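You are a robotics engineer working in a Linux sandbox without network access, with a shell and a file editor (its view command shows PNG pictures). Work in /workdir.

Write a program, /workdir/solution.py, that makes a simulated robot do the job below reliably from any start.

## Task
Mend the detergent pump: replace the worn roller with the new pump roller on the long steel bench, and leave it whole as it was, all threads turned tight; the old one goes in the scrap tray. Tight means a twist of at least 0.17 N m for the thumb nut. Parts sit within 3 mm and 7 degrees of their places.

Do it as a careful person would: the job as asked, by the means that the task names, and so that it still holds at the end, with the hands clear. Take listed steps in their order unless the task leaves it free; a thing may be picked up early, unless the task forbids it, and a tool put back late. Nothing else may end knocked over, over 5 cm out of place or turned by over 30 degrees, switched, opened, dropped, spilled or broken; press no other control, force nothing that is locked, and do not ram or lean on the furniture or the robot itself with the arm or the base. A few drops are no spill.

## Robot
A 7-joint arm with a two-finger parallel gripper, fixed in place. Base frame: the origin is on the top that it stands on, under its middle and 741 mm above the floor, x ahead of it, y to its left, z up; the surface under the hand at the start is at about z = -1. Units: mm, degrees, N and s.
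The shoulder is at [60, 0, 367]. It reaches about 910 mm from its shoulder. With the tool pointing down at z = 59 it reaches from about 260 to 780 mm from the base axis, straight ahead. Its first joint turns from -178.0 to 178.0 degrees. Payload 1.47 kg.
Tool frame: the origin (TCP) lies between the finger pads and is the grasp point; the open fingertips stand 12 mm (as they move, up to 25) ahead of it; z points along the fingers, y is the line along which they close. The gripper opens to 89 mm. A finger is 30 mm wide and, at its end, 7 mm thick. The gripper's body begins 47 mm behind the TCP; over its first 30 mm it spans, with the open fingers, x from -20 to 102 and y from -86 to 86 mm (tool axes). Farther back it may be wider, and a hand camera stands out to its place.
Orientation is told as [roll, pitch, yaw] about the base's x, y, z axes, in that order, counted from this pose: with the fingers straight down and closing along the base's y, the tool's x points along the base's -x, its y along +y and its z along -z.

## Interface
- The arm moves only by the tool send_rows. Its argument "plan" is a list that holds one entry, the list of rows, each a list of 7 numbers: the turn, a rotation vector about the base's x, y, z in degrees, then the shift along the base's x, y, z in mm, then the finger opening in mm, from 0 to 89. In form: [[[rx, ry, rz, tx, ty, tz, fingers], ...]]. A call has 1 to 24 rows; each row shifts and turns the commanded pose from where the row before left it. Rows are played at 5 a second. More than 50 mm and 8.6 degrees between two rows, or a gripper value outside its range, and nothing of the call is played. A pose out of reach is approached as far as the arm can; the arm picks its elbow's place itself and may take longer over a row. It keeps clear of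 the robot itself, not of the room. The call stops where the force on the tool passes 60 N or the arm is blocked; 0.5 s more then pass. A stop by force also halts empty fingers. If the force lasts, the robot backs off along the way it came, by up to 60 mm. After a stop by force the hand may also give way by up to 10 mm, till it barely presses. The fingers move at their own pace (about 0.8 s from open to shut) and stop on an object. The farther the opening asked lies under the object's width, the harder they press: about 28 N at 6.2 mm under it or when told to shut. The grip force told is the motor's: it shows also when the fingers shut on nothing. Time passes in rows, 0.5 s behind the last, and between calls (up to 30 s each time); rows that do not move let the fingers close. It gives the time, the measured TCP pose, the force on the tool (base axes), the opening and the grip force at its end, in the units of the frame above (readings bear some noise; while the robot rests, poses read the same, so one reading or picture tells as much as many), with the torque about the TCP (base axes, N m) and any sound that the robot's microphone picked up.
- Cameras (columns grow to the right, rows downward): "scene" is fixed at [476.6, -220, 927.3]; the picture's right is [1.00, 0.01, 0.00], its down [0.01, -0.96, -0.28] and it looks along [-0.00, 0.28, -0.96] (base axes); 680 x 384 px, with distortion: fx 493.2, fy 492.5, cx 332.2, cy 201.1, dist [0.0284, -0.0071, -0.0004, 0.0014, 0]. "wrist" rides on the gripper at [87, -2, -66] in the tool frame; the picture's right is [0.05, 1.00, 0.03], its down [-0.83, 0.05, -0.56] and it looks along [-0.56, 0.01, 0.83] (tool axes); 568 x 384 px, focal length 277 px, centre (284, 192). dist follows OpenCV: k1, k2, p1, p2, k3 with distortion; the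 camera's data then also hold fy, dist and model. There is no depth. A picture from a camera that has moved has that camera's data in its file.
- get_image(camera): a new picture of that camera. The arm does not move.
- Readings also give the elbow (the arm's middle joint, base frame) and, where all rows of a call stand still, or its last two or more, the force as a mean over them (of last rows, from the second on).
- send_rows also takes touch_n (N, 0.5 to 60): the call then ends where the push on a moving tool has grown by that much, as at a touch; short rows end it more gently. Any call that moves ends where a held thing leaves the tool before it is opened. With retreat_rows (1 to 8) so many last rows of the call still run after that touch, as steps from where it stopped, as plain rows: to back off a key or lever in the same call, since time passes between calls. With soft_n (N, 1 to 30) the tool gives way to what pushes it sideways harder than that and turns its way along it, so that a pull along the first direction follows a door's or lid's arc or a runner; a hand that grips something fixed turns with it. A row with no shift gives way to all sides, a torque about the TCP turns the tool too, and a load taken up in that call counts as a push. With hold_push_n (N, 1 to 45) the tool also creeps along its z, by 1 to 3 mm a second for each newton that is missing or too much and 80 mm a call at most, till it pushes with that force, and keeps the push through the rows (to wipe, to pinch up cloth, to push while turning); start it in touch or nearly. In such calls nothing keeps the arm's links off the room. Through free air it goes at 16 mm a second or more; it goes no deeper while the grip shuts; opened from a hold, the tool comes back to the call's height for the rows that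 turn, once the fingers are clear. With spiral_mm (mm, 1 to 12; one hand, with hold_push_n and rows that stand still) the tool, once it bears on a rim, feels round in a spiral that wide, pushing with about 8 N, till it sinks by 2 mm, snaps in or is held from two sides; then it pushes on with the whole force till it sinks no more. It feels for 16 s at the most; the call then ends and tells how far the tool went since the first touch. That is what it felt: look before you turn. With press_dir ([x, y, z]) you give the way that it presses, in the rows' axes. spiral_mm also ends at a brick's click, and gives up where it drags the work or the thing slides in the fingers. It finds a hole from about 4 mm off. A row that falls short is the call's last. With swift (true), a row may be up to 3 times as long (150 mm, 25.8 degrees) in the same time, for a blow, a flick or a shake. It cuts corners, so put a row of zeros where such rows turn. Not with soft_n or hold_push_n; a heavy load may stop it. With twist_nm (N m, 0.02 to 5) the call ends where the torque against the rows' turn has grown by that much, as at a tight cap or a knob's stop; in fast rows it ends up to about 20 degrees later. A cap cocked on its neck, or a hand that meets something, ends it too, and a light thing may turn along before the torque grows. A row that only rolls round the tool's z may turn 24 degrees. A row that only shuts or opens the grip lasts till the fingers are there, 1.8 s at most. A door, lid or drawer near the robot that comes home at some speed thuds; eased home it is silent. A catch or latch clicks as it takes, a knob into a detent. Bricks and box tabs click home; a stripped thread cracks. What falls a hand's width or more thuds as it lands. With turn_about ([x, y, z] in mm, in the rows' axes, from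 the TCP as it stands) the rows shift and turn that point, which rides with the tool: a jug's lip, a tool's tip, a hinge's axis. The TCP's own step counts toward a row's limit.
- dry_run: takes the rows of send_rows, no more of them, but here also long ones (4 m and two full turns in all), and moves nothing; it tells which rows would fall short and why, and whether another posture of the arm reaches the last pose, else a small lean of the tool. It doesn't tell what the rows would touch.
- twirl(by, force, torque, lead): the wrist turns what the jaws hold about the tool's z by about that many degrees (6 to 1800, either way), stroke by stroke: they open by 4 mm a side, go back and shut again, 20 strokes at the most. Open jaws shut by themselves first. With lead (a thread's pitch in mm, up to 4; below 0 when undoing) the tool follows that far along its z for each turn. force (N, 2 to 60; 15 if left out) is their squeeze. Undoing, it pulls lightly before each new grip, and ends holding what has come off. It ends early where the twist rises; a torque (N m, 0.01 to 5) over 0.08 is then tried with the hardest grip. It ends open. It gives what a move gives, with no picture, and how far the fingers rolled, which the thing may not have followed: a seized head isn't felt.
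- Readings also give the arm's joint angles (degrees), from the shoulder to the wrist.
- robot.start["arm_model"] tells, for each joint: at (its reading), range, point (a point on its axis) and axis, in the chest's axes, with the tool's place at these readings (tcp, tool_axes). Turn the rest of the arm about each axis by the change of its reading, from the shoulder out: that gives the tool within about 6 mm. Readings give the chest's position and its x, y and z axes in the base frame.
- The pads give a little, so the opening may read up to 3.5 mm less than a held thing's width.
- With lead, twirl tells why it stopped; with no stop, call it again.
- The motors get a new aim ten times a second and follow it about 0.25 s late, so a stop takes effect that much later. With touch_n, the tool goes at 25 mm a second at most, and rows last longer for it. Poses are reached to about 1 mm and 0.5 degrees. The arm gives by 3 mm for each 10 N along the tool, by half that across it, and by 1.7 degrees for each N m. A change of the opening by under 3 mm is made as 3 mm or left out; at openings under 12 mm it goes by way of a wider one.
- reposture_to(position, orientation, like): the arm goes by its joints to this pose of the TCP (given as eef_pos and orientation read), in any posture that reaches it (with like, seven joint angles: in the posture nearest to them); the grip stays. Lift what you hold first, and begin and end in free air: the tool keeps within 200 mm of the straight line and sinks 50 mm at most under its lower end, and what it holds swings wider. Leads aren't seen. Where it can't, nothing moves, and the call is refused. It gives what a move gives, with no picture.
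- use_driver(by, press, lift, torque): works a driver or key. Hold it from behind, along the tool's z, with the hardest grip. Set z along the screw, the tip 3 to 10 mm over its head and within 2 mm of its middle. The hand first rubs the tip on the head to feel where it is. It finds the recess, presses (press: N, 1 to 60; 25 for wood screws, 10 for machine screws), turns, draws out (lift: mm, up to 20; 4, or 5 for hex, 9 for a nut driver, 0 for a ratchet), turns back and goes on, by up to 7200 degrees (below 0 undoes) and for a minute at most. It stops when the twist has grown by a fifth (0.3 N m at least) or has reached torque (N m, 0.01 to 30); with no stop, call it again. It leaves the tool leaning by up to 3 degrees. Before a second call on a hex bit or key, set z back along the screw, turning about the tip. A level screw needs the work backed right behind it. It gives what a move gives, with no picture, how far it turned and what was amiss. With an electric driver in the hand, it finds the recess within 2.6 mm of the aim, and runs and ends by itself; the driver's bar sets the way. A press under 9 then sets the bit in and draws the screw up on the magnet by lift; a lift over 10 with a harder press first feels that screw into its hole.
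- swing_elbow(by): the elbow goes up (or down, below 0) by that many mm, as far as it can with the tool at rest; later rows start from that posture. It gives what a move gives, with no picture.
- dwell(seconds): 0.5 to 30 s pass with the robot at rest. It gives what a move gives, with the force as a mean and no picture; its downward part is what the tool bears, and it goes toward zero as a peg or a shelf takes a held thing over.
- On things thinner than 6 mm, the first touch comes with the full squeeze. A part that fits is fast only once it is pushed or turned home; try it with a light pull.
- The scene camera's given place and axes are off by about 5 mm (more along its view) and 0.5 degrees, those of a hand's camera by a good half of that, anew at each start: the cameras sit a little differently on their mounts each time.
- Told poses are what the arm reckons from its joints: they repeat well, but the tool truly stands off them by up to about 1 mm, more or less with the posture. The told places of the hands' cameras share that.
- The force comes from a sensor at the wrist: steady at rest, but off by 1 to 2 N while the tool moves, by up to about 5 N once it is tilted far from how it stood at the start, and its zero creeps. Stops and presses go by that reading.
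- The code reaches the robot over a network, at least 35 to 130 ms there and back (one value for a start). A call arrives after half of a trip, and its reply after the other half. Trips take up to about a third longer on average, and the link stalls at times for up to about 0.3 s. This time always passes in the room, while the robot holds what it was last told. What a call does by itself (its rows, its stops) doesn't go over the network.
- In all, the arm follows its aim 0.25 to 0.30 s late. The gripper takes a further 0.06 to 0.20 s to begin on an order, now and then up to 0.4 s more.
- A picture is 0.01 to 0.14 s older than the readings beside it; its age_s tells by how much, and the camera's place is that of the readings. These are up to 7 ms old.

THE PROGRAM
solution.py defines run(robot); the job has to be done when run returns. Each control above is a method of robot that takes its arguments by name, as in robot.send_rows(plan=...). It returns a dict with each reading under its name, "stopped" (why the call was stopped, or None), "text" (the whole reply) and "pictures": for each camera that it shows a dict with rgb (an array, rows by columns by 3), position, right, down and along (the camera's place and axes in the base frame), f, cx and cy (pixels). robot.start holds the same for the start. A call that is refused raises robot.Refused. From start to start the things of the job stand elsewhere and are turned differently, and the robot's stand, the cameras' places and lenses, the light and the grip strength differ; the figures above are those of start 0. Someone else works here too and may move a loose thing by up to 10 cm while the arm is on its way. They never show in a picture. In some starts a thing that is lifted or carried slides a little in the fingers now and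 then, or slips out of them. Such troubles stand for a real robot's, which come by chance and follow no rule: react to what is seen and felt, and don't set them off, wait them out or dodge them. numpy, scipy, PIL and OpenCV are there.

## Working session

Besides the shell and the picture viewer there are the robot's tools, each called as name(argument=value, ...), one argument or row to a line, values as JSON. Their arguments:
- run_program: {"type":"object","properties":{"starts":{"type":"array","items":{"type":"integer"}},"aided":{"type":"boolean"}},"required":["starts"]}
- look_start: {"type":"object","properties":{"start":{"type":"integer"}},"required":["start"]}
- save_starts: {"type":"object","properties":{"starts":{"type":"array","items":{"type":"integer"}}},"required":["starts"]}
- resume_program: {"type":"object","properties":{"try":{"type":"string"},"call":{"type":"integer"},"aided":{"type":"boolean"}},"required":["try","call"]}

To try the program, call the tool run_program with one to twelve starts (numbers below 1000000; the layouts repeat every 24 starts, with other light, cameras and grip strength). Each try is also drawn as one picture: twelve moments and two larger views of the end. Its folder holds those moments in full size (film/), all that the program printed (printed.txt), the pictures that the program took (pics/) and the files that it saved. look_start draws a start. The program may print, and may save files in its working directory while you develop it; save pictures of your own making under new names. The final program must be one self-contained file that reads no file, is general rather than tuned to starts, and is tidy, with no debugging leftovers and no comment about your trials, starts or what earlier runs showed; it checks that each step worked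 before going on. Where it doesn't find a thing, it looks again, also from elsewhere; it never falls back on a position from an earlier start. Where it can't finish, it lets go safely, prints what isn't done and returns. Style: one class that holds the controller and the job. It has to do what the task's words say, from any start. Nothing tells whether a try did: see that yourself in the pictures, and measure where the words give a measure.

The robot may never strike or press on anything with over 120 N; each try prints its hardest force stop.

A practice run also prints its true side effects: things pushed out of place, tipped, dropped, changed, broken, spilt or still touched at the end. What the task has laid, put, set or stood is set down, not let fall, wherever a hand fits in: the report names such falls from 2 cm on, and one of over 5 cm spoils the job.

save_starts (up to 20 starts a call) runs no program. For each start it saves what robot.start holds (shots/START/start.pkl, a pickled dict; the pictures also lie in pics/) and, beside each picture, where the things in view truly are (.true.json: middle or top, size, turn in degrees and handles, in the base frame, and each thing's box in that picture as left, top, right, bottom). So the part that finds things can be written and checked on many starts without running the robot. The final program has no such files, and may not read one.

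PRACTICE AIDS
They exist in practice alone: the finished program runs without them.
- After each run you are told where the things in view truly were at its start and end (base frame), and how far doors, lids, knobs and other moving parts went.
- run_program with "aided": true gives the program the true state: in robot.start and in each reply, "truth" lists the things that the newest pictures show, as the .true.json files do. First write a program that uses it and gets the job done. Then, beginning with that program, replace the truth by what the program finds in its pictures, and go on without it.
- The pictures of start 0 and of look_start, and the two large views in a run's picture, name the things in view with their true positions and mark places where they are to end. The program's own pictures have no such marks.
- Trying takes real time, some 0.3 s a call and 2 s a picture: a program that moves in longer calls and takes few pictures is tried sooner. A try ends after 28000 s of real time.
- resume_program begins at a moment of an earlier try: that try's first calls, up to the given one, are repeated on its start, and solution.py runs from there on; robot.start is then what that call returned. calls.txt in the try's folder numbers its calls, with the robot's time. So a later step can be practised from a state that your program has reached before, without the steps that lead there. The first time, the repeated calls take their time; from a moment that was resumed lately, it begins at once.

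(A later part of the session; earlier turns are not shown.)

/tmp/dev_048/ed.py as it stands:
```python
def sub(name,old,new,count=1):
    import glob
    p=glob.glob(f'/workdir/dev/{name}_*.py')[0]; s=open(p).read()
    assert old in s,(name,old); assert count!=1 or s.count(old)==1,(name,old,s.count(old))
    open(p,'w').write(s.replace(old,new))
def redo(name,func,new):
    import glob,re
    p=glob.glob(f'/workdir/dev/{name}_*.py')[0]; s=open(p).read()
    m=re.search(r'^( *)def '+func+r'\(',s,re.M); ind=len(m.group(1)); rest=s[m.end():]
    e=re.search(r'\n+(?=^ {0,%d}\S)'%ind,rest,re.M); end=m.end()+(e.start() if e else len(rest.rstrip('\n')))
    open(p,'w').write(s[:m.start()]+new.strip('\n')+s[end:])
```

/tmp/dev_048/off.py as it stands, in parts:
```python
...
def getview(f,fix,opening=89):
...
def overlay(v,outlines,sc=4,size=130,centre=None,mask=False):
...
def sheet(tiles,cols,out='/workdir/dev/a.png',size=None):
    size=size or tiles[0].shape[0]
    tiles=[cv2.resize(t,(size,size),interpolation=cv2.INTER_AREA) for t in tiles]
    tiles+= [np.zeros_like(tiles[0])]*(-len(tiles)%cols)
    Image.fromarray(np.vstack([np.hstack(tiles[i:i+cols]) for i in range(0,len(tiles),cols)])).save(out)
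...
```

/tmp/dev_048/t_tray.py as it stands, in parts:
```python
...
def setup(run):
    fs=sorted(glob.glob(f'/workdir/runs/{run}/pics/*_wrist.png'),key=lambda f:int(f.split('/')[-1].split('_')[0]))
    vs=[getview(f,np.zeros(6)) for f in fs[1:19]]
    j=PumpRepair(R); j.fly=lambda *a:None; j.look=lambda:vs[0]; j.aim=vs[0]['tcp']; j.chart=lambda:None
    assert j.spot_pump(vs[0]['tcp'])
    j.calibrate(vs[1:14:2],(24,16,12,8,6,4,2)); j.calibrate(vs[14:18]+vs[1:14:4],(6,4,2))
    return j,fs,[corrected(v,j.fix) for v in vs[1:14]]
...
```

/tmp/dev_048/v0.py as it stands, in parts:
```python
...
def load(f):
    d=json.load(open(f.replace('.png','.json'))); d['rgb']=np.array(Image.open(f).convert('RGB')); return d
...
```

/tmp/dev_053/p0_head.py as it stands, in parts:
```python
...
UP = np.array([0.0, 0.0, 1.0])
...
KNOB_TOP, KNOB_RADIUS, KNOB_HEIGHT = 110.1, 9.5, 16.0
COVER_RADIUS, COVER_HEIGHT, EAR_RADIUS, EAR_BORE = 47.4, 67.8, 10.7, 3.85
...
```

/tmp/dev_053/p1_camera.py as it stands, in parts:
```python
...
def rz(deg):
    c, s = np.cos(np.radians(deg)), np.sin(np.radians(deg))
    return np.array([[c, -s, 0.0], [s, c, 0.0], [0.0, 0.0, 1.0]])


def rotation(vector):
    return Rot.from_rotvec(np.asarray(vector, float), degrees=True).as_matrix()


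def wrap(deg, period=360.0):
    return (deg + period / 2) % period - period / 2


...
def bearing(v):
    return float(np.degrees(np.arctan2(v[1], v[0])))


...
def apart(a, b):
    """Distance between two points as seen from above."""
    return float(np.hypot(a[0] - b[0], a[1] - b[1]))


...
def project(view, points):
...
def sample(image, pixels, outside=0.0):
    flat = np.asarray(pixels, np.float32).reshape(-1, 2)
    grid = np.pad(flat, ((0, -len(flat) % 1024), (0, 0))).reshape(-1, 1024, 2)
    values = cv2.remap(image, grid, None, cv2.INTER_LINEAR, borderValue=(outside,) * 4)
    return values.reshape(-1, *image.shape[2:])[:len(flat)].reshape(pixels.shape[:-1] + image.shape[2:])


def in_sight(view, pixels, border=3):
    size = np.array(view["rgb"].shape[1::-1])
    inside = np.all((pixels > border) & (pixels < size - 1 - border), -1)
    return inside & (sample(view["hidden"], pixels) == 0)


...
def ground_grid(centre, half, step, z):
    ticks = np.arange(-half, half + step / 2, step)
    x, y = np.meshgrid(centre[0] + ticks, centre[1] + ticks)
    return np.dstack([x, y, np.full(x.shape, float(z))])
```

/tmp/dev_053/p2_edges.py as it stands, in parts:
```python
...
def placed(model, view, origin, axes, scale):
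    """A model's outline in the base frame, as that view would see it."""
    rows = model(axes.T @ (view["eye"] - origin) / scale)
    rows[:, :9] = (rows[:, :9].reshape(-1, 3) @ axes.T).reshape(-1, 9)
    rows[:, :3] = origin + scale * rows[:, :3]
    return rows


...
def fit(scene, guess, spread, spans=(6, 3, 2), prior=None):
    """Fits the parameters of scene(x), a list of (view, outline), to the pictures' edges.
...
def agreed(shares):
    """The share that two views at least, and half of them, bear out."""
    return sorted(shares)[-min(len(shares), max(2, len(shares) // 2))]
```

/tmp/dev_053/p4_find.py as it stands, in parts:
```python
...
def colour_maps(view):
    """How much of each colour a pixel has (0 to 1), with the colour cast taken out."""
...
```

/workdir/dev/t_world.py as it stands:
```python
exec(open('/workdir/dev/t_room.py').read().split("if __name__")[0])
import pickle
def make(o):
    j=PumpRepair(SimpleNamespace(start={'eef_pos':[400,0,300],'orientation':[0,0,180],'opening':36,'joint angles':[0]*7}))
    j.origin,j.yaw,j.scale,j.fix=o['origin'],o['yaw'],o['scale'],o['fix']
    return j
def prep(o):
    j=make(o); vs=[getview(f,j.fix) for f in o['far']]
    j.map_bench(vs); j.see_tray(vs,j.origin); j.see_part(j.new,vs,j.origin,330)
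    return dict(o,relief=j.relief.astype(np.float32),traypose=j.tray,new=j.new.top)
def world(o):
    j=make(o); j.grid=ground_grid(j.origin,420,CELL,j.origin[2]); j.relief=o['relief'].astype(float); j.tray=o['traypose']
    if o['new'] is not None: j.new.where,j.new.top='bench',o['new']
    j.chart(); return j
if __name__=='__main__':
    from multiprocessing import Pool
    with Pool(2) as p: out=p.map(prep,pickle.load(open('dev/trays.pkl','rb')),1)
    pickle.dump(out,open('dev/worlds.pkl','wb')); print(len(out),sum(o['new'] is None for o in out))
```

View /workdir/dev/a.png

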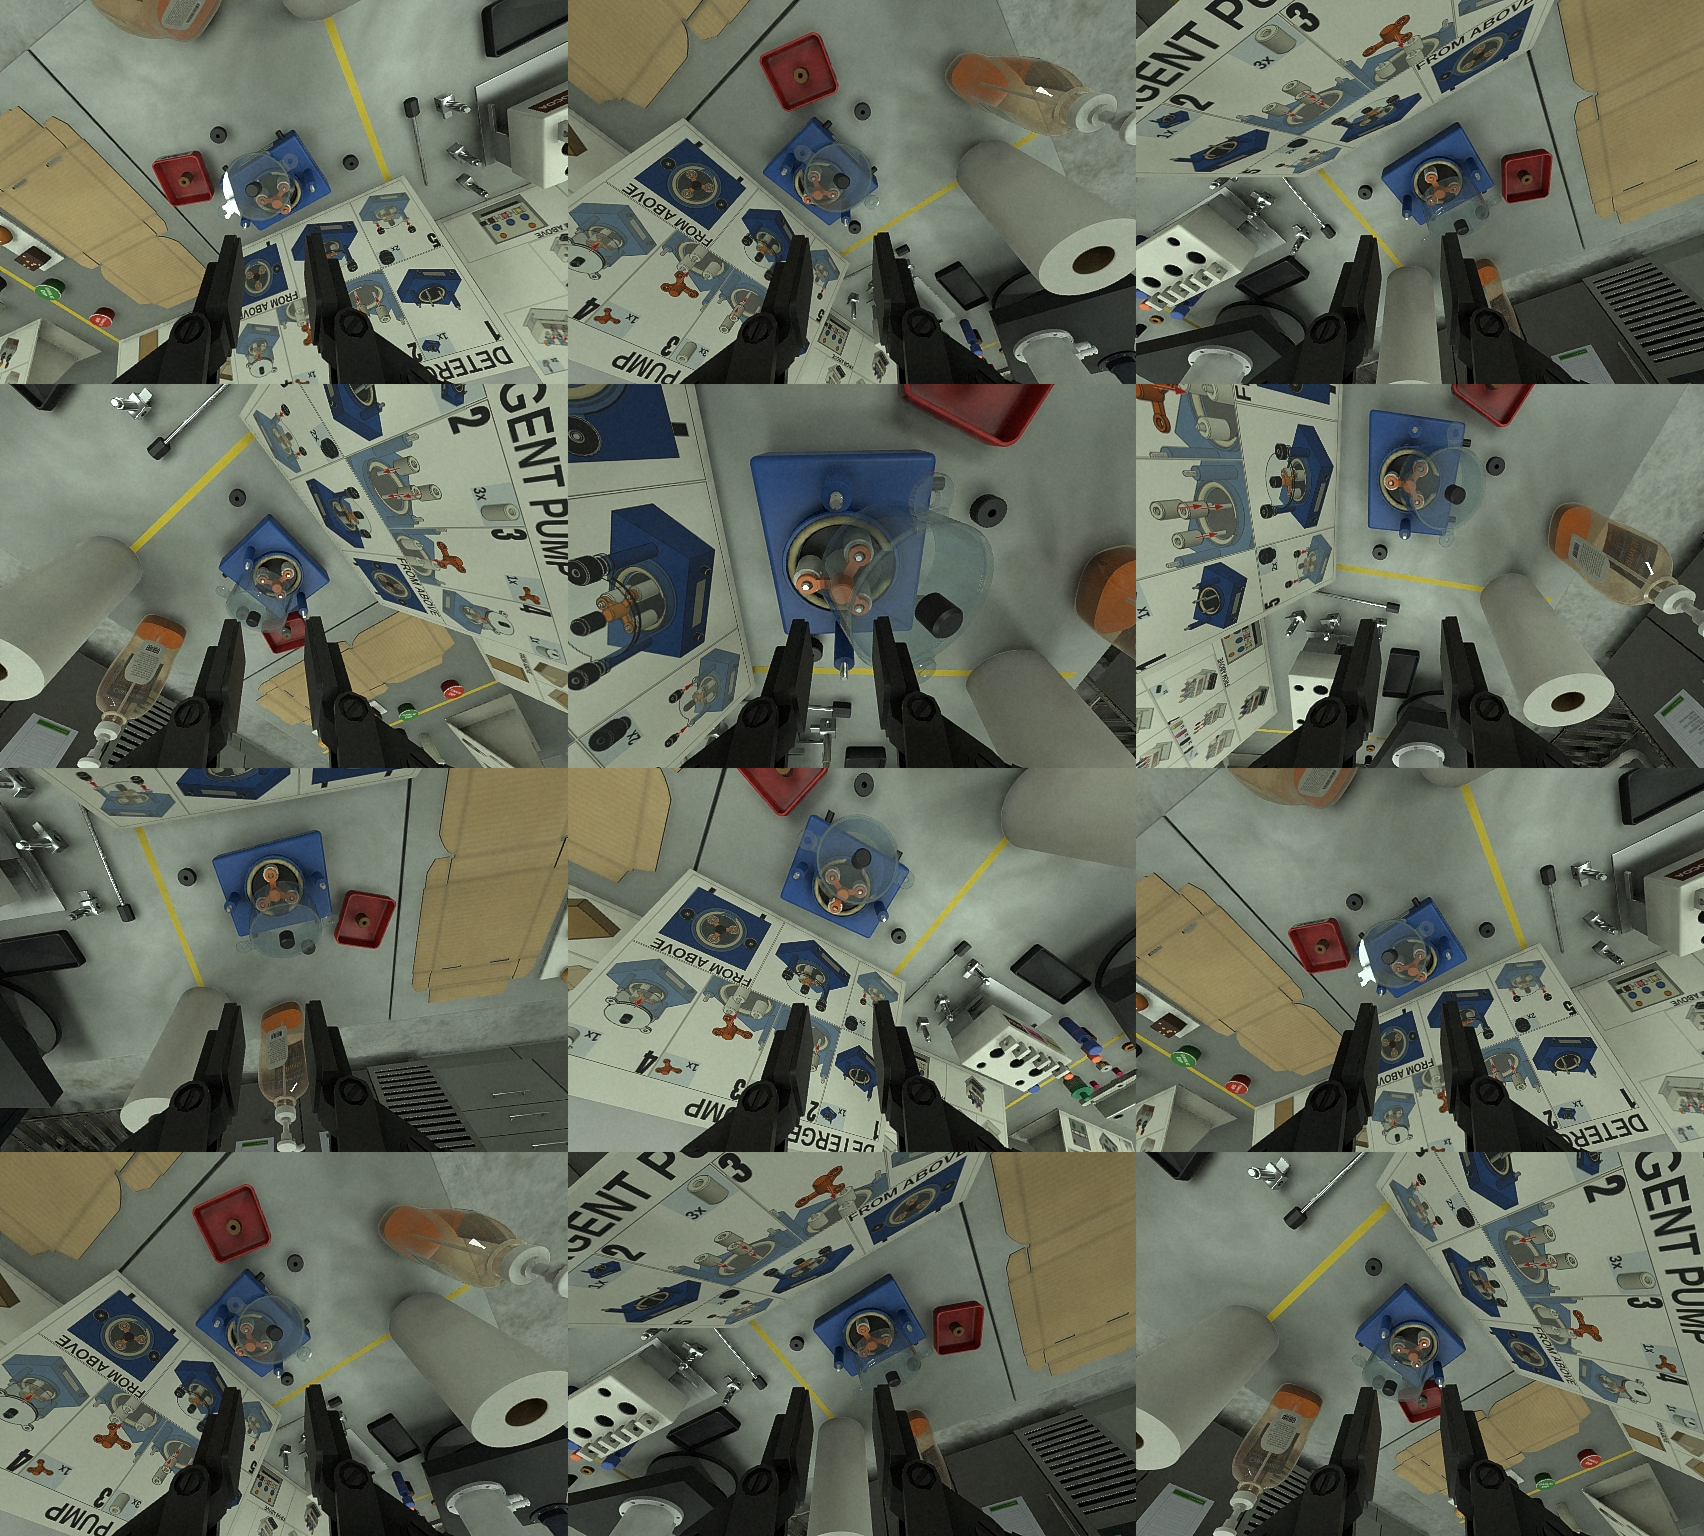

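```bash
cd /workdir && grep -h "MISHAP" runs/0[0-4]*/log.txt | sed 's/\[.*//; s/row [0-9]*/row/' | cut -c1-130 | sort | uniq -c | sort -rn | head -24; grep -l "MISHAP.*\(left\|slip\)" runs/*/log.txt; python3 - <<'E'
import glob,json,os
n=0
for r in sorted(os.listdir('/workdir/runs')):
    if int(r[:3]) not in (26,27,28,29,30,31,37,46,47,48,53): continue
    fs=[f for f in sorted(glob.glob(f'/workdir/runs/{r}/pics/*wrist.json'),key=lambda f:int(f.split('/')[-1].split('_')[0]))]
    zs=[json.load(open(f))['position'][2] for f in fs]; n+=1
    hi=[i for i,z in enumerate(zs) if i>19 and z>390]
    if hi: print(r,len(fs),hi[:12])
print(n)
E
```

```text
     34 MISHAP locate the hand cannot get to a place 
     29 MISHAP locate the thumb nut was not found 
     16 MISHAP locate something is in the way 
     12 MISHAP locate the new roller was not found 
     12 MISHAP locate the hand cannot get to the toppled new roller 
      8 MISHAP withdraw the arm did not get where it should (None) 
      8 MISHAP take something is in the way 
      8 MISHAP refit the arm did not get where it should (None) 
      8 MISHAP locate the hand cannot get to the toppled thumb nut 
      8 MISHAP locate the fingers did not close on the new roller 
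      6 MISHAP thumb nut something is in the way 
      6 MISHAP scrap the scrap tray could not be made out 
      5 MISHAP take the arm did not get where it should 
      5 MISHAP locate the thumb nut could not be stood up 
      5 MISHAP locate the fingers did not close on the thumb nut 
      4 MISHAP survey the arm did not get where it should 
      4 MISHAP refit the hand cannot get to a place 
      4 MISHAP locate there is no room to stand the thumb nut up 
      4 MISHAP locate the new roller could not be stood up 
      4 MISHAP locate the arm did not get where it should 
      4 MISHAP fasten the hand cannot get to a place 
      3 MISHAP thumb nut the pump could not be made out 
      3 MISHAP thumb nut the fingers did not close on the thumb nut 
      3 MISHAP set_aside the thumb nut was not found 
runs/012_start9/log.txt
runs/018_start17/log.txt
runs/019_start4/log.txt
runs/024_start36/log.txt
runs/024_start4/log.txt
runs/028_start65/log.txt
runs/028_start67/log.txt
runs/030_start76/log.txt
runs/034_start81/log.txt
runs/035_start56/log.txt
026_start4 57 [33, 34, 35, 36, 37, 38, 39, 40, 41, 42, 43, 44]
026_start41 60 [32, 33, 35, 36]
026_start43 58 [52, 53]
026_start44 87 [32, 33, 35, 36, 38, 39, 44, 45, 47, 48, 50, 51]
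026_start46 89 [31, 32, 34, 35, 37, 38, 43, 44, 47, 48, 50, 51]
027_start50 59 [46, 47, 48]
027_start56 58 [52, 53]
027_start61 69 [25, 26, 27, 28, 53, 54, 55, 56, 57, 58, 59, 60]
028_start63 58 [52, 53]
028_start65 61 [47, 48]
029_start73 57 [35, 36]
029_start76 72 [39, 40, 54, 55, 56, 57, 58, 59]
029_start79 57 [51]
030_start76 68 [36, 37, 50, 51, 52, 53, 54, 55]
031_start24012 47 [23, 24, 25, 26, 27, 28, 29, 30, 31, 32, 33, 34]
031_start24013 59 [49, 50]
031_start24014 61 [53, 54]
037_start48002 58 [30, 31]
037_start48003 57 [20, 21, 22, 23, 24, 25, 26, 27, 28, 29, 30, 31]
046_start48003 61 [53, 54]
046_start48017 61 [48, 49]
047_start48023 57 [49, 50]
047_start72009 56 [26, 27]
047_start72011 58 [44, 45]
048_start72013 56 [42, 43]
048_start72017 52 [47, 48]
048_start72018 63 [35, 36]
048_start72019 64 [24, 25, 26, 27, 28, 29, 50, 51]
053_start120000 58 [40, 41]
053_start120004 58 [38, 39]
053_start120005 71 [33, 34, 48, 49, 50, 51, 52, 53, 54, 56, 57, 58]
053_start120017 60 [39, 40]
053_start120018 57 [43, 44]
122
```

```bash
cd /workdir && grep -B1 "MISHAP.*\(left\|slip\)" runs/*/log.txt | grep -v "^--" | sed 's/runs\///; s/\/log.txt//' | cut -c1-210; grep -h -B2 "left the\|slipp" runs/0{28,30,34,35}*/trace.txt | grep "^[0-9]* t" | sed 's/ e \[.* g / g /; s/ j \[[^]]*\]//' | cut -c1-200
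```

```text
012_start9-     bound 0.82 [0.5, -0.25] -0.2 @298
012_start9:MISHAP cover the arm did not get where it should (stopped in row 4: the held thing left the tool; the commanded pose is now the measured one) [257.5, 560.9, 206.3] 0.0 @300
018_start17-grip cover [0.22, -0.0, 11.2, 0.06] 0.84 [0.18, -0.1, 0.0, -0.0, 0.32] 0.84 [0.12, -0.08, -0.02, -0.35, 0.34] @310
018_start17:MISHAP refit the arm did not get where it should (stopped in row 4: the held thing left the tool; the commanded pose is now [309.7, 352.4, 208.1] 0.0 @312
019_start4-pose room 35.0 [-143.64, -134.49, 18.72] -70.0 -0.0 @159
019_start4:MISHAP set_aside the arm did not get where it should (stopped in row 14: the held thing left the tool; the commanded pose is no [189.7, 291.3, 184.8] 0.0 @162
024_start36-pose room 19.0 [135.35, -116.97, 20.02] 80.83 -25.0 @146
024_start36:MISHAP locate a move was stopped in row 2: the held thing left the tool; the commanded pose is now the measured one [343.1, 260.9, 120.3] 0.0 @147
024_start4-pose room 34.95 [100.2, -112.03, 22.04] 86.58 55.0 @396
024_start4:MISHAP locate a move was stopped in row 1: the held thing left the tool; the commanded pose is now the measured one [254.3, 526.6, 77.4] 0.0 @399
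024_start4-turn up 138.98 -25.0 55.0 [1.01, 0.0, 22.03] 0.57 [0.1, 0.71, 0.0] -4.61 @448
024_start4:MISHAP locate a move was stopped in row 2: the held thing left the tool; the commanded pose is now the measured one [254.8, 496.6, 69.3] 0.0 @454
028_start65-grip cover [0.77, -0.0, 11.8, 0.06] 0.84 [0.03, -0.23, -0.0, 0.0, 0.05] 0.86 [-0.43, -0.19, 0.53, 0.25, 0.12] @328
028_start65:MISHAP refit a move was stopped in row 4: the held thing left the tool; the commanded pose is now the measured one [293.1, 352.2, 208.9] 0.0 @330
028_start67-pose room 35.0 [-104.91, -215.56, 68.87] 10.53 0.02 @159
028_start67:MISHAP set_aside a move was stopped in row 2: the held thing left the tool; the commanded pose is now the measured one [274.2, 554.3, 190.8] 0.0 @160
030_start76-grip new roller [0.08, 0.0, 12.74, 0.0] 0.86 [-0.84, 0.14, -0.0, 0.0, 0.0] 0.88 [-0.52, 0.17, -0.25, 0.9, -0.0] @252
030_start76:MISHAP refit a move was stopped in row 4: the held thing left the tool; the commanded pose is now the measured one [90.2, 395.7, 142.9] 0.0 @255
034_start81-pose room 14.42 [-117.81, -68.42, 20.21] -10.0 -0.0 @104
034_start81:MISHAP set_aside a move was stopped in row 21: the held thing left the tool; the commanded pose is now the measured one [105.2, 505.4, 157.5] 0.0 @106
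035_start56-pose room 8.74 [67.57, -32.0, 67.79] 130.0 0 @273
035_start56:MISHAP take a move was stopped in row 1: the held thing left the tool; the commanded pose is now the measured one [491.6, -396.2, 140.6] 46.4 @274
329 t498 n4 [0.0, 0.0, 0.0, 10.0] 0 {'touch_n': 30.0} > [293.6, 352.6, 88.4] g 19.6 
330 t499 n4 [0.0, 0.0, 0.0, 120.5] 0  > [293.1, 352.2, 208.9] g 0.0 stopped in row 4: the held thing left the tool; the commanded pose is 
159 t249 n7 [0.0, 0.0, 0.0, 16.7] 0 {'touch_n': 30.0} > [273.8, 554.4, 134.5] g 19.6 
160 t250 n2 [0.0, 0.0, 0.0, 56.0] 0  > [274.2, 554.3, 190.8] g 0.0 stopped in row 2: the held thing left the tool; the commanded pose is 
253 t400 n4 [0.0, 0.0, 0.0, 10.0] 0 {'touch_n': 30.0} > [53.9, 284.5, 37.7] g 18.2 
254 t401 n4 [0.0, 0.0, 0.0, 105.7] 0  > [53.8, 283.6, 144.1] g 18.2 
255 t403 n7 [40.0, 65.8, 199.5, 0.0] 0  > [90.2, 395.7, 142.9] g 0.0 stopped in row 4: the held thing left the tool; the commanded pose is 
105 t167 n1 [0.0, 0.0, 0.0, 16.0] 0  > [146.6, 693.8, 157.7] g 26.0 
106 t172 n21 [-160.3, -41.4, -187.4, 0.0] 0  > [105.2, 505.4, 157.5] g 0.0 stopped in row 21: the held thing left the tool; the commanded pose is
274 t415 n1 [0.0, 0.0, 0.0, 32.0] 47  > [491.6, -396.2, 140.6] g 46.4 stopped in row 1: the held thing left the tool; the commanded pose is 
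```

```bash
cd /workdir && sed -n 18,112p dev/p9_job.py
```

```text
        self.chart()
        return True

    def fit_part(self, part, views, top, spans):
        """Fits a part near a place: how well the pictures bear it out, its top and its yaw."""
        def scene(x):
            return [(view, placed(part.outline, view, x[:3], rz(x[3]), self.scale)) for view in views]

        spread = [5, 5, 1e-3, max(part.period / 40, 1e-3)]
        turns = part.period * np.arange(-0.5, 0.5, 1 / 24) if part.period else [0]
        x, shares = max((fit(scene, [*top, part.yaw + turn], spread, spans) for turn in turns),
                        key=lambda found: sum(found[1]))
        return agreed(shares), x[:3], x[3]

    def occupied(self, part, place):
        """Whether some other part is known to be there."""
        tops = [other.top if other.where == "bench" else self.on_pump(other.seat) for other in self.parts
                if other is not part and (other.where == "bench" or other.where == "pump" and other.seat is not None)]
        pins = [pin_place(angle, ROLLER_TOP) for angle in PIN_ANGLES]
        tops += [self.on_pump(pin) for pin in pins if part.seat is None or apart(pin, part.seat) > 1]
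        return any(np.linalg.norm(top - place) < 12 for top in tops)

    def match_part(self, part, views, foot):
        """The pose of the part that best explains what is seen over a place: share, top, yaw and that pose.

        What looks like a toppled part but showed there before the work began is something else.
        """
        found = [(*self.fit_part(pose, views, foot + pose.height * self.scale * UP, (5, 3, 2)), pose)
                 for pose in (part, *part.falls)]
        share, top, _, pose = best = max(found, key=lambda trial: trial[0])
        if pose is not part and share > SEEN and self.first_views:
            if self.fit_part(pose, self.first_views, top, (3, 2))[0] > 0.35:
                return found[0]
        log('see', part.name, foot, [round(float(f[0]), 2) for f in found])
        return best

    def see_part(self, part, views, centre, half):
        """Searches the pictures for a part that stands or lies on the bench or on the pump."""
        best = (0.0,)
        for level in (0.0, BASE_HIGH[2], KNOB_TOP - KNOB_HEIGHT)[:3 if part.falls else 1]:
            middle = np.append(centre[:2], self.origin[2] + (level + part.height) * self.scale)
            for spot in colour_spots(views, part.colour, middle, half, part.radius)[:12]:
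                floor = self.floor_under(spot)
                if best[0] < 0.8 and abs(floor - level) < 10 and not self.occupied(part, spot):
                    trial = self.match_part(part, views, np.append(spot[:2], self.origin[2] + floor))
                    best = max(best, trial, key=lambda found: found[0])
        if best[0] < SEEN:
            return False
        self.note_seen(part, *best[1:])
        log('seen', part.name, part.where, part.top, part.yaw)
        self.relief[self.cells_near(part.top, part.radius + 12) & (self.relief < 60)] = BARE
        self.chart()
        return True

    @staticmethod
    def note_seen(part, top, yaw, pose):
        part.where, part.top, part.yaw, part.fall = "bench" if pose is part else "toppled", top, yaw, pose

    def search(self, seen, centre, name):
        """Looks round a place from above, from ever more sides, until seen(views) holds."""
        views = []
        for turn, distance in ((0, -30), (70, 0), (-70, 0), (-130, 120), (-50, 150), (50, 150), (130, 120)):
            heading = azimuth(centre) + turn
            self.fly(centre + rz(heading) @ [distance, 0, 0], heading)
            views.append(self.look())
            if (len(views) > 1 and seen(views[-2:])) or (len(views) > 2 and seen(views[-4:])):
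                return
        raise RuntimeError(f"the {name} was not found")

    def on_seat(self, part):
        """Looks whether a part is on its seat."""
        view = self.over_seat(part)
        home = self.on_pump(part.seat + part.proud * UP)
        share, top, yaw = self.fit_part(part, [view], home, (5, 3, 2))
        log('in place', part.name, share, top - home, yaw - self.yaw)
        askew = wrap(yaw - self.yaw, part.period) if part.period else 0.0
        return share > 0.5 and apart(top, home) < 2.5 and abs(askew) <= 5

    def locate(self, part):
        """Finds a part that is lost, on its seat if it was last near it, and stands it up if it has toppled."""
        for _ in range(6):
            if part.where == "toppled":
                self.turn_up(part)
            if part.where != "lost":
                return
            centre, part.top = self.origin if part.top is None else part.top, None
            if apart(centre, self.on_pump(part.seat)) < 12 and self.on_seat(part):
                part.where = "pump"
            else:
                self.search(lambda views: self.see_part(part, views, centre, 280), centre, part.name)
        raise RuntimeError(f"the {part.name} could not be stood up")

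    def find_worn_seat(self):
        """Tells the worn roller from the white ones by its colour."""
        for heading in (0, -50, 50):
```

```bash
cd /workdir && sed -n 1,25p dev/t_tray.py; cat > dev/t_tilt0.py <<'E'
exec(open('/workdir/dev/t_tray.py').read().split("if __name__")[0])
import pickle
j,fs,far=setup('053_start120005')
pickle.dump(dict(run='053_start120005',fix=j.fix,origin=j.origin,yaw=j.yaw,scale=j.scale,far=fs[2:15]),open('/tmp/w5.pkl','wb'))
print(j.origin,j.yaw,j.scale,j.fix)
E
python3 dev/t_tilt0.py
```

```text
exec(open('/workdir/dev/off.py').read())
cv2.setNumThreads(1)
def log(*a): pass
def trace(*a): pass
def log_truth(*a): pass
exec(''.join(open(f).read() for f in sorted(glob.glob('/workdir/dev/p[6-9]_*.py'))))
class R: start=dict(eef_pos=[0,0,0],orientation=[0,0,0],opening=89)
def setup(run):
    fs=sorted(glob.glob(f'/workdir/runs/{run}/pics/*_wrist.png'),key=lambda f:int(f.split('/')[-1].split('_')[0]))
    vs=[getview(f,np.zeros(6)) for f in fs[1:19]]
    j=PumpRepair(R); j.fly=lambda *a:None; j.look=lambda:vs[0]; j.aim=vs[0]['tcp']; j.chart=lambda:None
    assert j.spot_pump(vs[0]['tcp'])
    j.calibrate(vs[1:14:2],(24,16,12,8,6,4,2)); j.calibrate(vs[14:18]+vs[1:14:4],(6,4,2))
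    return j,fs,[corrected(v,j.fix) for v in vs[1:14]]
if __name__=='__main__':
    j,fs,far=setup(sys.argv[1])
    print(j.see_tray(far,j.origin),j.tray,j.origin)
    tiles=[]
    for f in fs[-4:-2]:
        v=getview(f,j.fix,20)
        def scene(x): return [(v,placed(tray_outline,v,np.append(x[:2],j.origin[2]+TRAY_HEIGHT),rz(x[2]),x[3]))]
        place=colour_spots([v],"red",np.append(j.tray[0][:2],j.origin[2]+20),330,42)[0]; print(place)
        fits=[fit(scene,[*place[:2],yaw,1],[8,8,15,0.02],(9,6,3,2)) for yaw in range(0,180,30)]
        for x,s in fits: print(x.round(2),s)
        for k in (2,5): tiles.append(overlay(v,[scene(fits[k][0])[0][1]],3,150))
[ 316.02184148 -568.72059848   -9.6070466 ] 286.7620676832147 1.0358244904633518 [-2.11516433 -0.66028818 -2.42962283  0.17413546  0.00959083  0.14182838]
```

```bash
cd /workdir && python3 - <<'E'
exec(open('/workdir/dev/ed.py').read())
open('/workdir/dev/p4_find.py','a').write('''

def colour_lumps(views, colour, foot, half, radius):
    """Places above and round foot where all views show a lump of that colour and size, the clearest first."""
    grid = np.array([ground_grid(foot, half, 4.0, foot[2] + level) for level in range(4, 150, 4)])
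    layers = []
    for view in views:
        size = radius * view["focal"][0] / np.linalg.norm(foot + 70 * UP - view["eye"])
        image, pixels = colour_maps(view)[colour], project(view, grid)
        lumps = cv2.GaussianBlur(image, (0, 0), 0.6 * size) - cv2.GaussianBlur(image, (0, 0), 2 * size)
        layers.append(np.ma.array(sample(lumps, pixels), mask=~in_sight(view, pixels)))
    layers = np.ma.stack(layers)
    score = (layers.min(0) + layers.mean(0)).filled(0) * (layers.count(0) > 1)
    peaks = np.argwhere((score == ndimage.maximum_filter(score, (15, 7, 7))) & (score > 0.1))
    return [grid[tuple(peak)] for peak in sorted(peaks, key=lambda peak: -score[tuple(peak)])]
''')
sub('p9','''    def occupied(self''','''    def fit_tilted(self, part, views, top):
        """Fits a part near a place, at any height and tilt: how well the pictures bear it out, its top and axes."""
        def axes(x):
            return rotation([*x[3:5], 0]) @ rz(x[5])

        def scene(x):
            return [(view, placed(part.outline, view, x[:3], axes(x), self.scale)) for view in views]

        def best(guesses):
            return max((fit(scene, guess, [5, 5, 8, 8, 8, 8], (6, 4, 2)) for guess in guesses),
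                       key=lambda found: sum(found[1]))

        x = np.array([*top, 0, 0, part.yaw])
        for _ in range(2):
            x, _ = best([*x[:3], *tilt * rz(way)[0, :2], x[5]] for tilt in (10, 25, 40) for way in range(0, 360, 45))
            x, shares = best([*x[:5], x[5] + turn] for turn in range(0, part.period, 10))
        return agreed(shares), x[:3], axes(x)

    def occupied(self''')
E
tail -c 1500 dev/p4_find.py | head -12; head -4 dev/p5_map.py
cat > dev/t_tilt.py <<'E'
exec(open('/workdir/dev/t_world.py').read().split("if __name__==")[0])
o=pickle.load(open('/tmp/w5.pkl','rb')); j=make(o); j.cover.yaw=j.yaw
vs=[getview(f'/workdir/runs/053_start120005/pics/{n}_wrist.png',j.fix,31) for n in (369,372,375,379,382,386,389)]
tiles=[]
for sel in ((0,1),(0,1,2),(0,1,2,3),(3,4,5,6)):
    views=[vs[i] for i in sel]; t=time.time()
    L=colour_lumps(views,'black',j.origin,160,KNOB_RADIUS); print(sel,[l.round().tolist() for l in L[:6]],time.time()-t)
    for k,l in enumerate(L[:4]):
        t=time.time(); s,top,ax=j.fit_tilted(j.cover,views,l+8*UP)
        print('   ',round(s,2),top.round(1),'tilt',np.degrees(np.arccos(ax[2,2])).round(1),'to',round(bearing(ax[:,2])),'yaw',round(wrap(bearing(ax[:,0]),180)),'mid',(top-ax[:,2]*COVER_HEIGHT/2*j.scale).round(),round(time.time()-t,1))
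        if len(sel)==3 and apart(top,(262,-587))<10: tiles=[overlay(v,[placed(cover_outline,v,top,ax,j.scale)],3,160) for v in views]
sheet(tiles,3)
E
python3 dev/t_tilt.py
```

```text
he clearest first."""
    step = radius / 6
    grid = ground_grid(centre, half, step, centre[2])
    distance = np.linalg.norm(ground_grid((0, 0), 2 * radius, step, 0), axis=2) / radius
    inside, outside = distance < 1, (distance > 1.4) & (distance < 2)
    score = cv2.filter2D(seen_colour(views, colour, grid), -1, inside / inside.sum() - outside / outside.sum())
    peaks = np.argwhere((score == ndimage.maximum_filter(score, 13)) & (score > 0.12))
    return [grid[i, j] for i, j in sorted(peaks, key=lambda peak: -score[tuple(peak)])]


def colour_lumps(views, colour, foot, half, radius):
    """Places above and round foot where all views show a lump of that colour and size, the clearest first."""


# ---------------------------------------------------------------- what stands on the bench

(0, 1) [[264.0, -589.0, 102.0], [336.0, -585.0, 58.0], [324.0, -545.0, 46.0], [444.0, -513.0, 66.0], [216.0, -633.0, 38.0], [292.0, -677.0, 10.0]] 0.2231752872467041
    0.87 [ 262.9 -587.4  113.4] tilt 21.2 to -163 yaw -67 mid [ 275. -584.   81.] 1.4
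    0.44 [ 338.4 -585.7   74.5] tilt 35.9 to -37 yaw -79 mid [ 322. -573.   46.] 1.4
    0.49 [ 323.7 -543.    55.9] tilt 43.4 to 92 yaw -67 mid [ 325. -567.   30.] 1.4
    0.37 [ 443.8 -516.7   69. ] tilt 23.6 to 176 yaw -70 mid [ 458. -518.   37.] 1.4
(0, 1, 2) [[264.0, -585.0, 102.0], [452.0, -425.0, 110.0], [468.0, -545.0, 70.0], [336.0, -585.0, 66.0], [472.0, -613.0, 54.0], [324.0, -549.0, 66.0]] 0.31760501861572266
    0.89 [ 262.8 -587.3  113.5] tilt 21.3 to -163 yaw -67 mid [ 275. -584.   81.] 2.1
    0.53 [ 453.3 -422.8  108.7] tilt 35.1 to -125 yaw 88 mid [ 465. -406.   80.] 2.0
    0.54 [ 467.2 -544.2   72.7] tilt 11.6 to -25 yaw -81 mid [ 461. -541.   38.] 2.1
    0.44 [ 335.3 -581.7   67.1] tilt 36.2 to 0 yaw 21 mid [ 315. -582.   39.] 2.0
(0, 1, 2, 3) [[456.0, -421.0, 106.0], [264.0, -585.0, 102.0], [328.0, -545.0, 50.0], [468.0, -613.0, 62.0], [476.0, -537.0, 50.0], [204.0, -637.0, 14.0]] 0.4171874523162842
    0.53 [ 457.9 -417.1  110.3] tilt 21.6 to 59 yaw -74 mid [ 451. -428.   78.] 2.6
    0.9 [ 262.9 -587.4  113.7] tilt 21.3 to -163 yaw -67 mid [ 275. -584.   81.] 2.6
    0.51 [ 329.1 -543.7   54.3] tilt 30.3 to -136 yaw 14 mid [ 342. -531.   24.] 2.6
    0.5 [ 475.8 -610.7   59.2] tilt 41.6 to 128 yaw -17 mid [ 490. -629.   33.] 2.6
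(3, 4, 5, 6) [[456.0, -421.0, 106.0], [264.0, -581.0, 102.0], [316.0, -433.0, -6.0], [476.0, -665.0, 50.0], [472.0, -617.0, 58.0], [464.0, -477.0, 98.0]] 0.406874418258667
    0.45 [ 453.  -424.7  114.8] tilt 23.8 to -52 yaw -70 mid [ 444. -414.   83.] 2.6
    0.82 [ 262.5 -587.4  113.7] tilt 21.8 to -164 yaw -68 mid [ 275. -584.   81.] 2.7
    0.41 [ 314.9 -431.6   -1.3] tilt 25.3 to -172 yaw -73 mid [ 330. -430.  -33.] 2.7
    0.54 [ 473.4 -664.9   60.5] tilt 27.2 to 87 yaw 17 mid [ 473. -681.   29.] 2.7
```

View /workdir/dev/a.png

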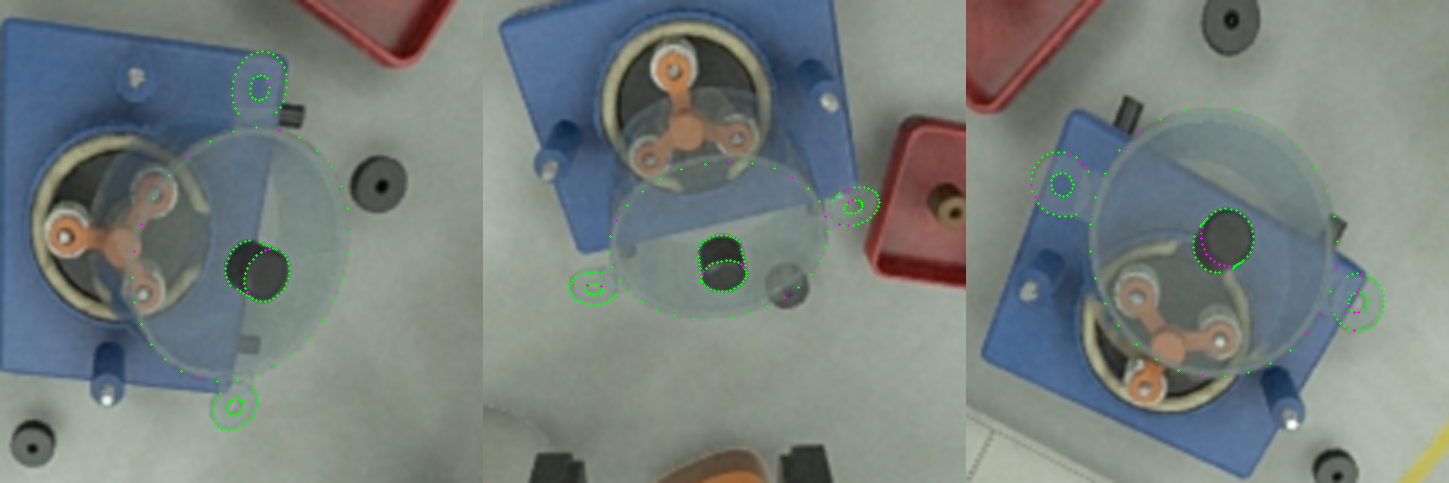

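```bash
cd /workdir && md5sum solution.py /tmp/solution_053.py && wc -l solution.py && ls dev && diff -rq dev /tmp/dev_053 | head -20
```

```text
09315346582140468dccf0faad9fdd69  solution.py
09315346582140468dccf0faad9fdd69  /tmp/solution_053.py
1660 solution.py
a.png
b.png
base.py
covers.pkl
crop.py
drops.sh
ed.py
final.py
geo.py
lay.py
lay2.py
log.py
m0.png
m1.png
m2.png
m3.png
mk.sh
mont.py
off.py
p0_head.py
p1_camera.py
p2_edges.py
p3_models.py
p4_find.py
p5_map.py
p6_arm.py
p7_pump.py
p8_room.py
p9_job.py
t1.py
t_arm.py
t_cal.py
t_cal2.py
t_col.py
t_col2.py
t_col3.py
t_ext.py
t_find.py
t_geo.py
t_geo2.py
t_map.py
t_mod.py
t_nut.py
t_plan.py
t_room.py
t_scene.py
t_swiv.py
t_swiv2.py
t_tilt.py
t_tilt0.py
t_tray.py
t_tray2.py
t_tray3.py
t_tray4.py
t_tray5.py
t_world.py
test_drop.py
test_res.py
test_survey.py
test_wall.py
tr.sh
trays.pkl
v0.py
world.py
worlds.pkl
Only in dev: a.png
Only in dev: b.png
Only in dev: base.py
Only in dev: covers.pkl
Only in dev: crop.py
Only in dev: drops.sh
Only in dev: ed.py
Only in dev: final.py
Only in dev: geo.py
Only in dev: lay.py
Only in dev: lay2.py
Only in dev: log.py
Only in dev: m0.png
Only in dev: m1.png
Only in dev: m2.png
Only in dev: m3.png
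Only in dev: mk.sh
Only in dev: mont.py
Only in dev: off.py
Files dev/p4_find.py and /tmp/dev_053/p4_find.py differ
```

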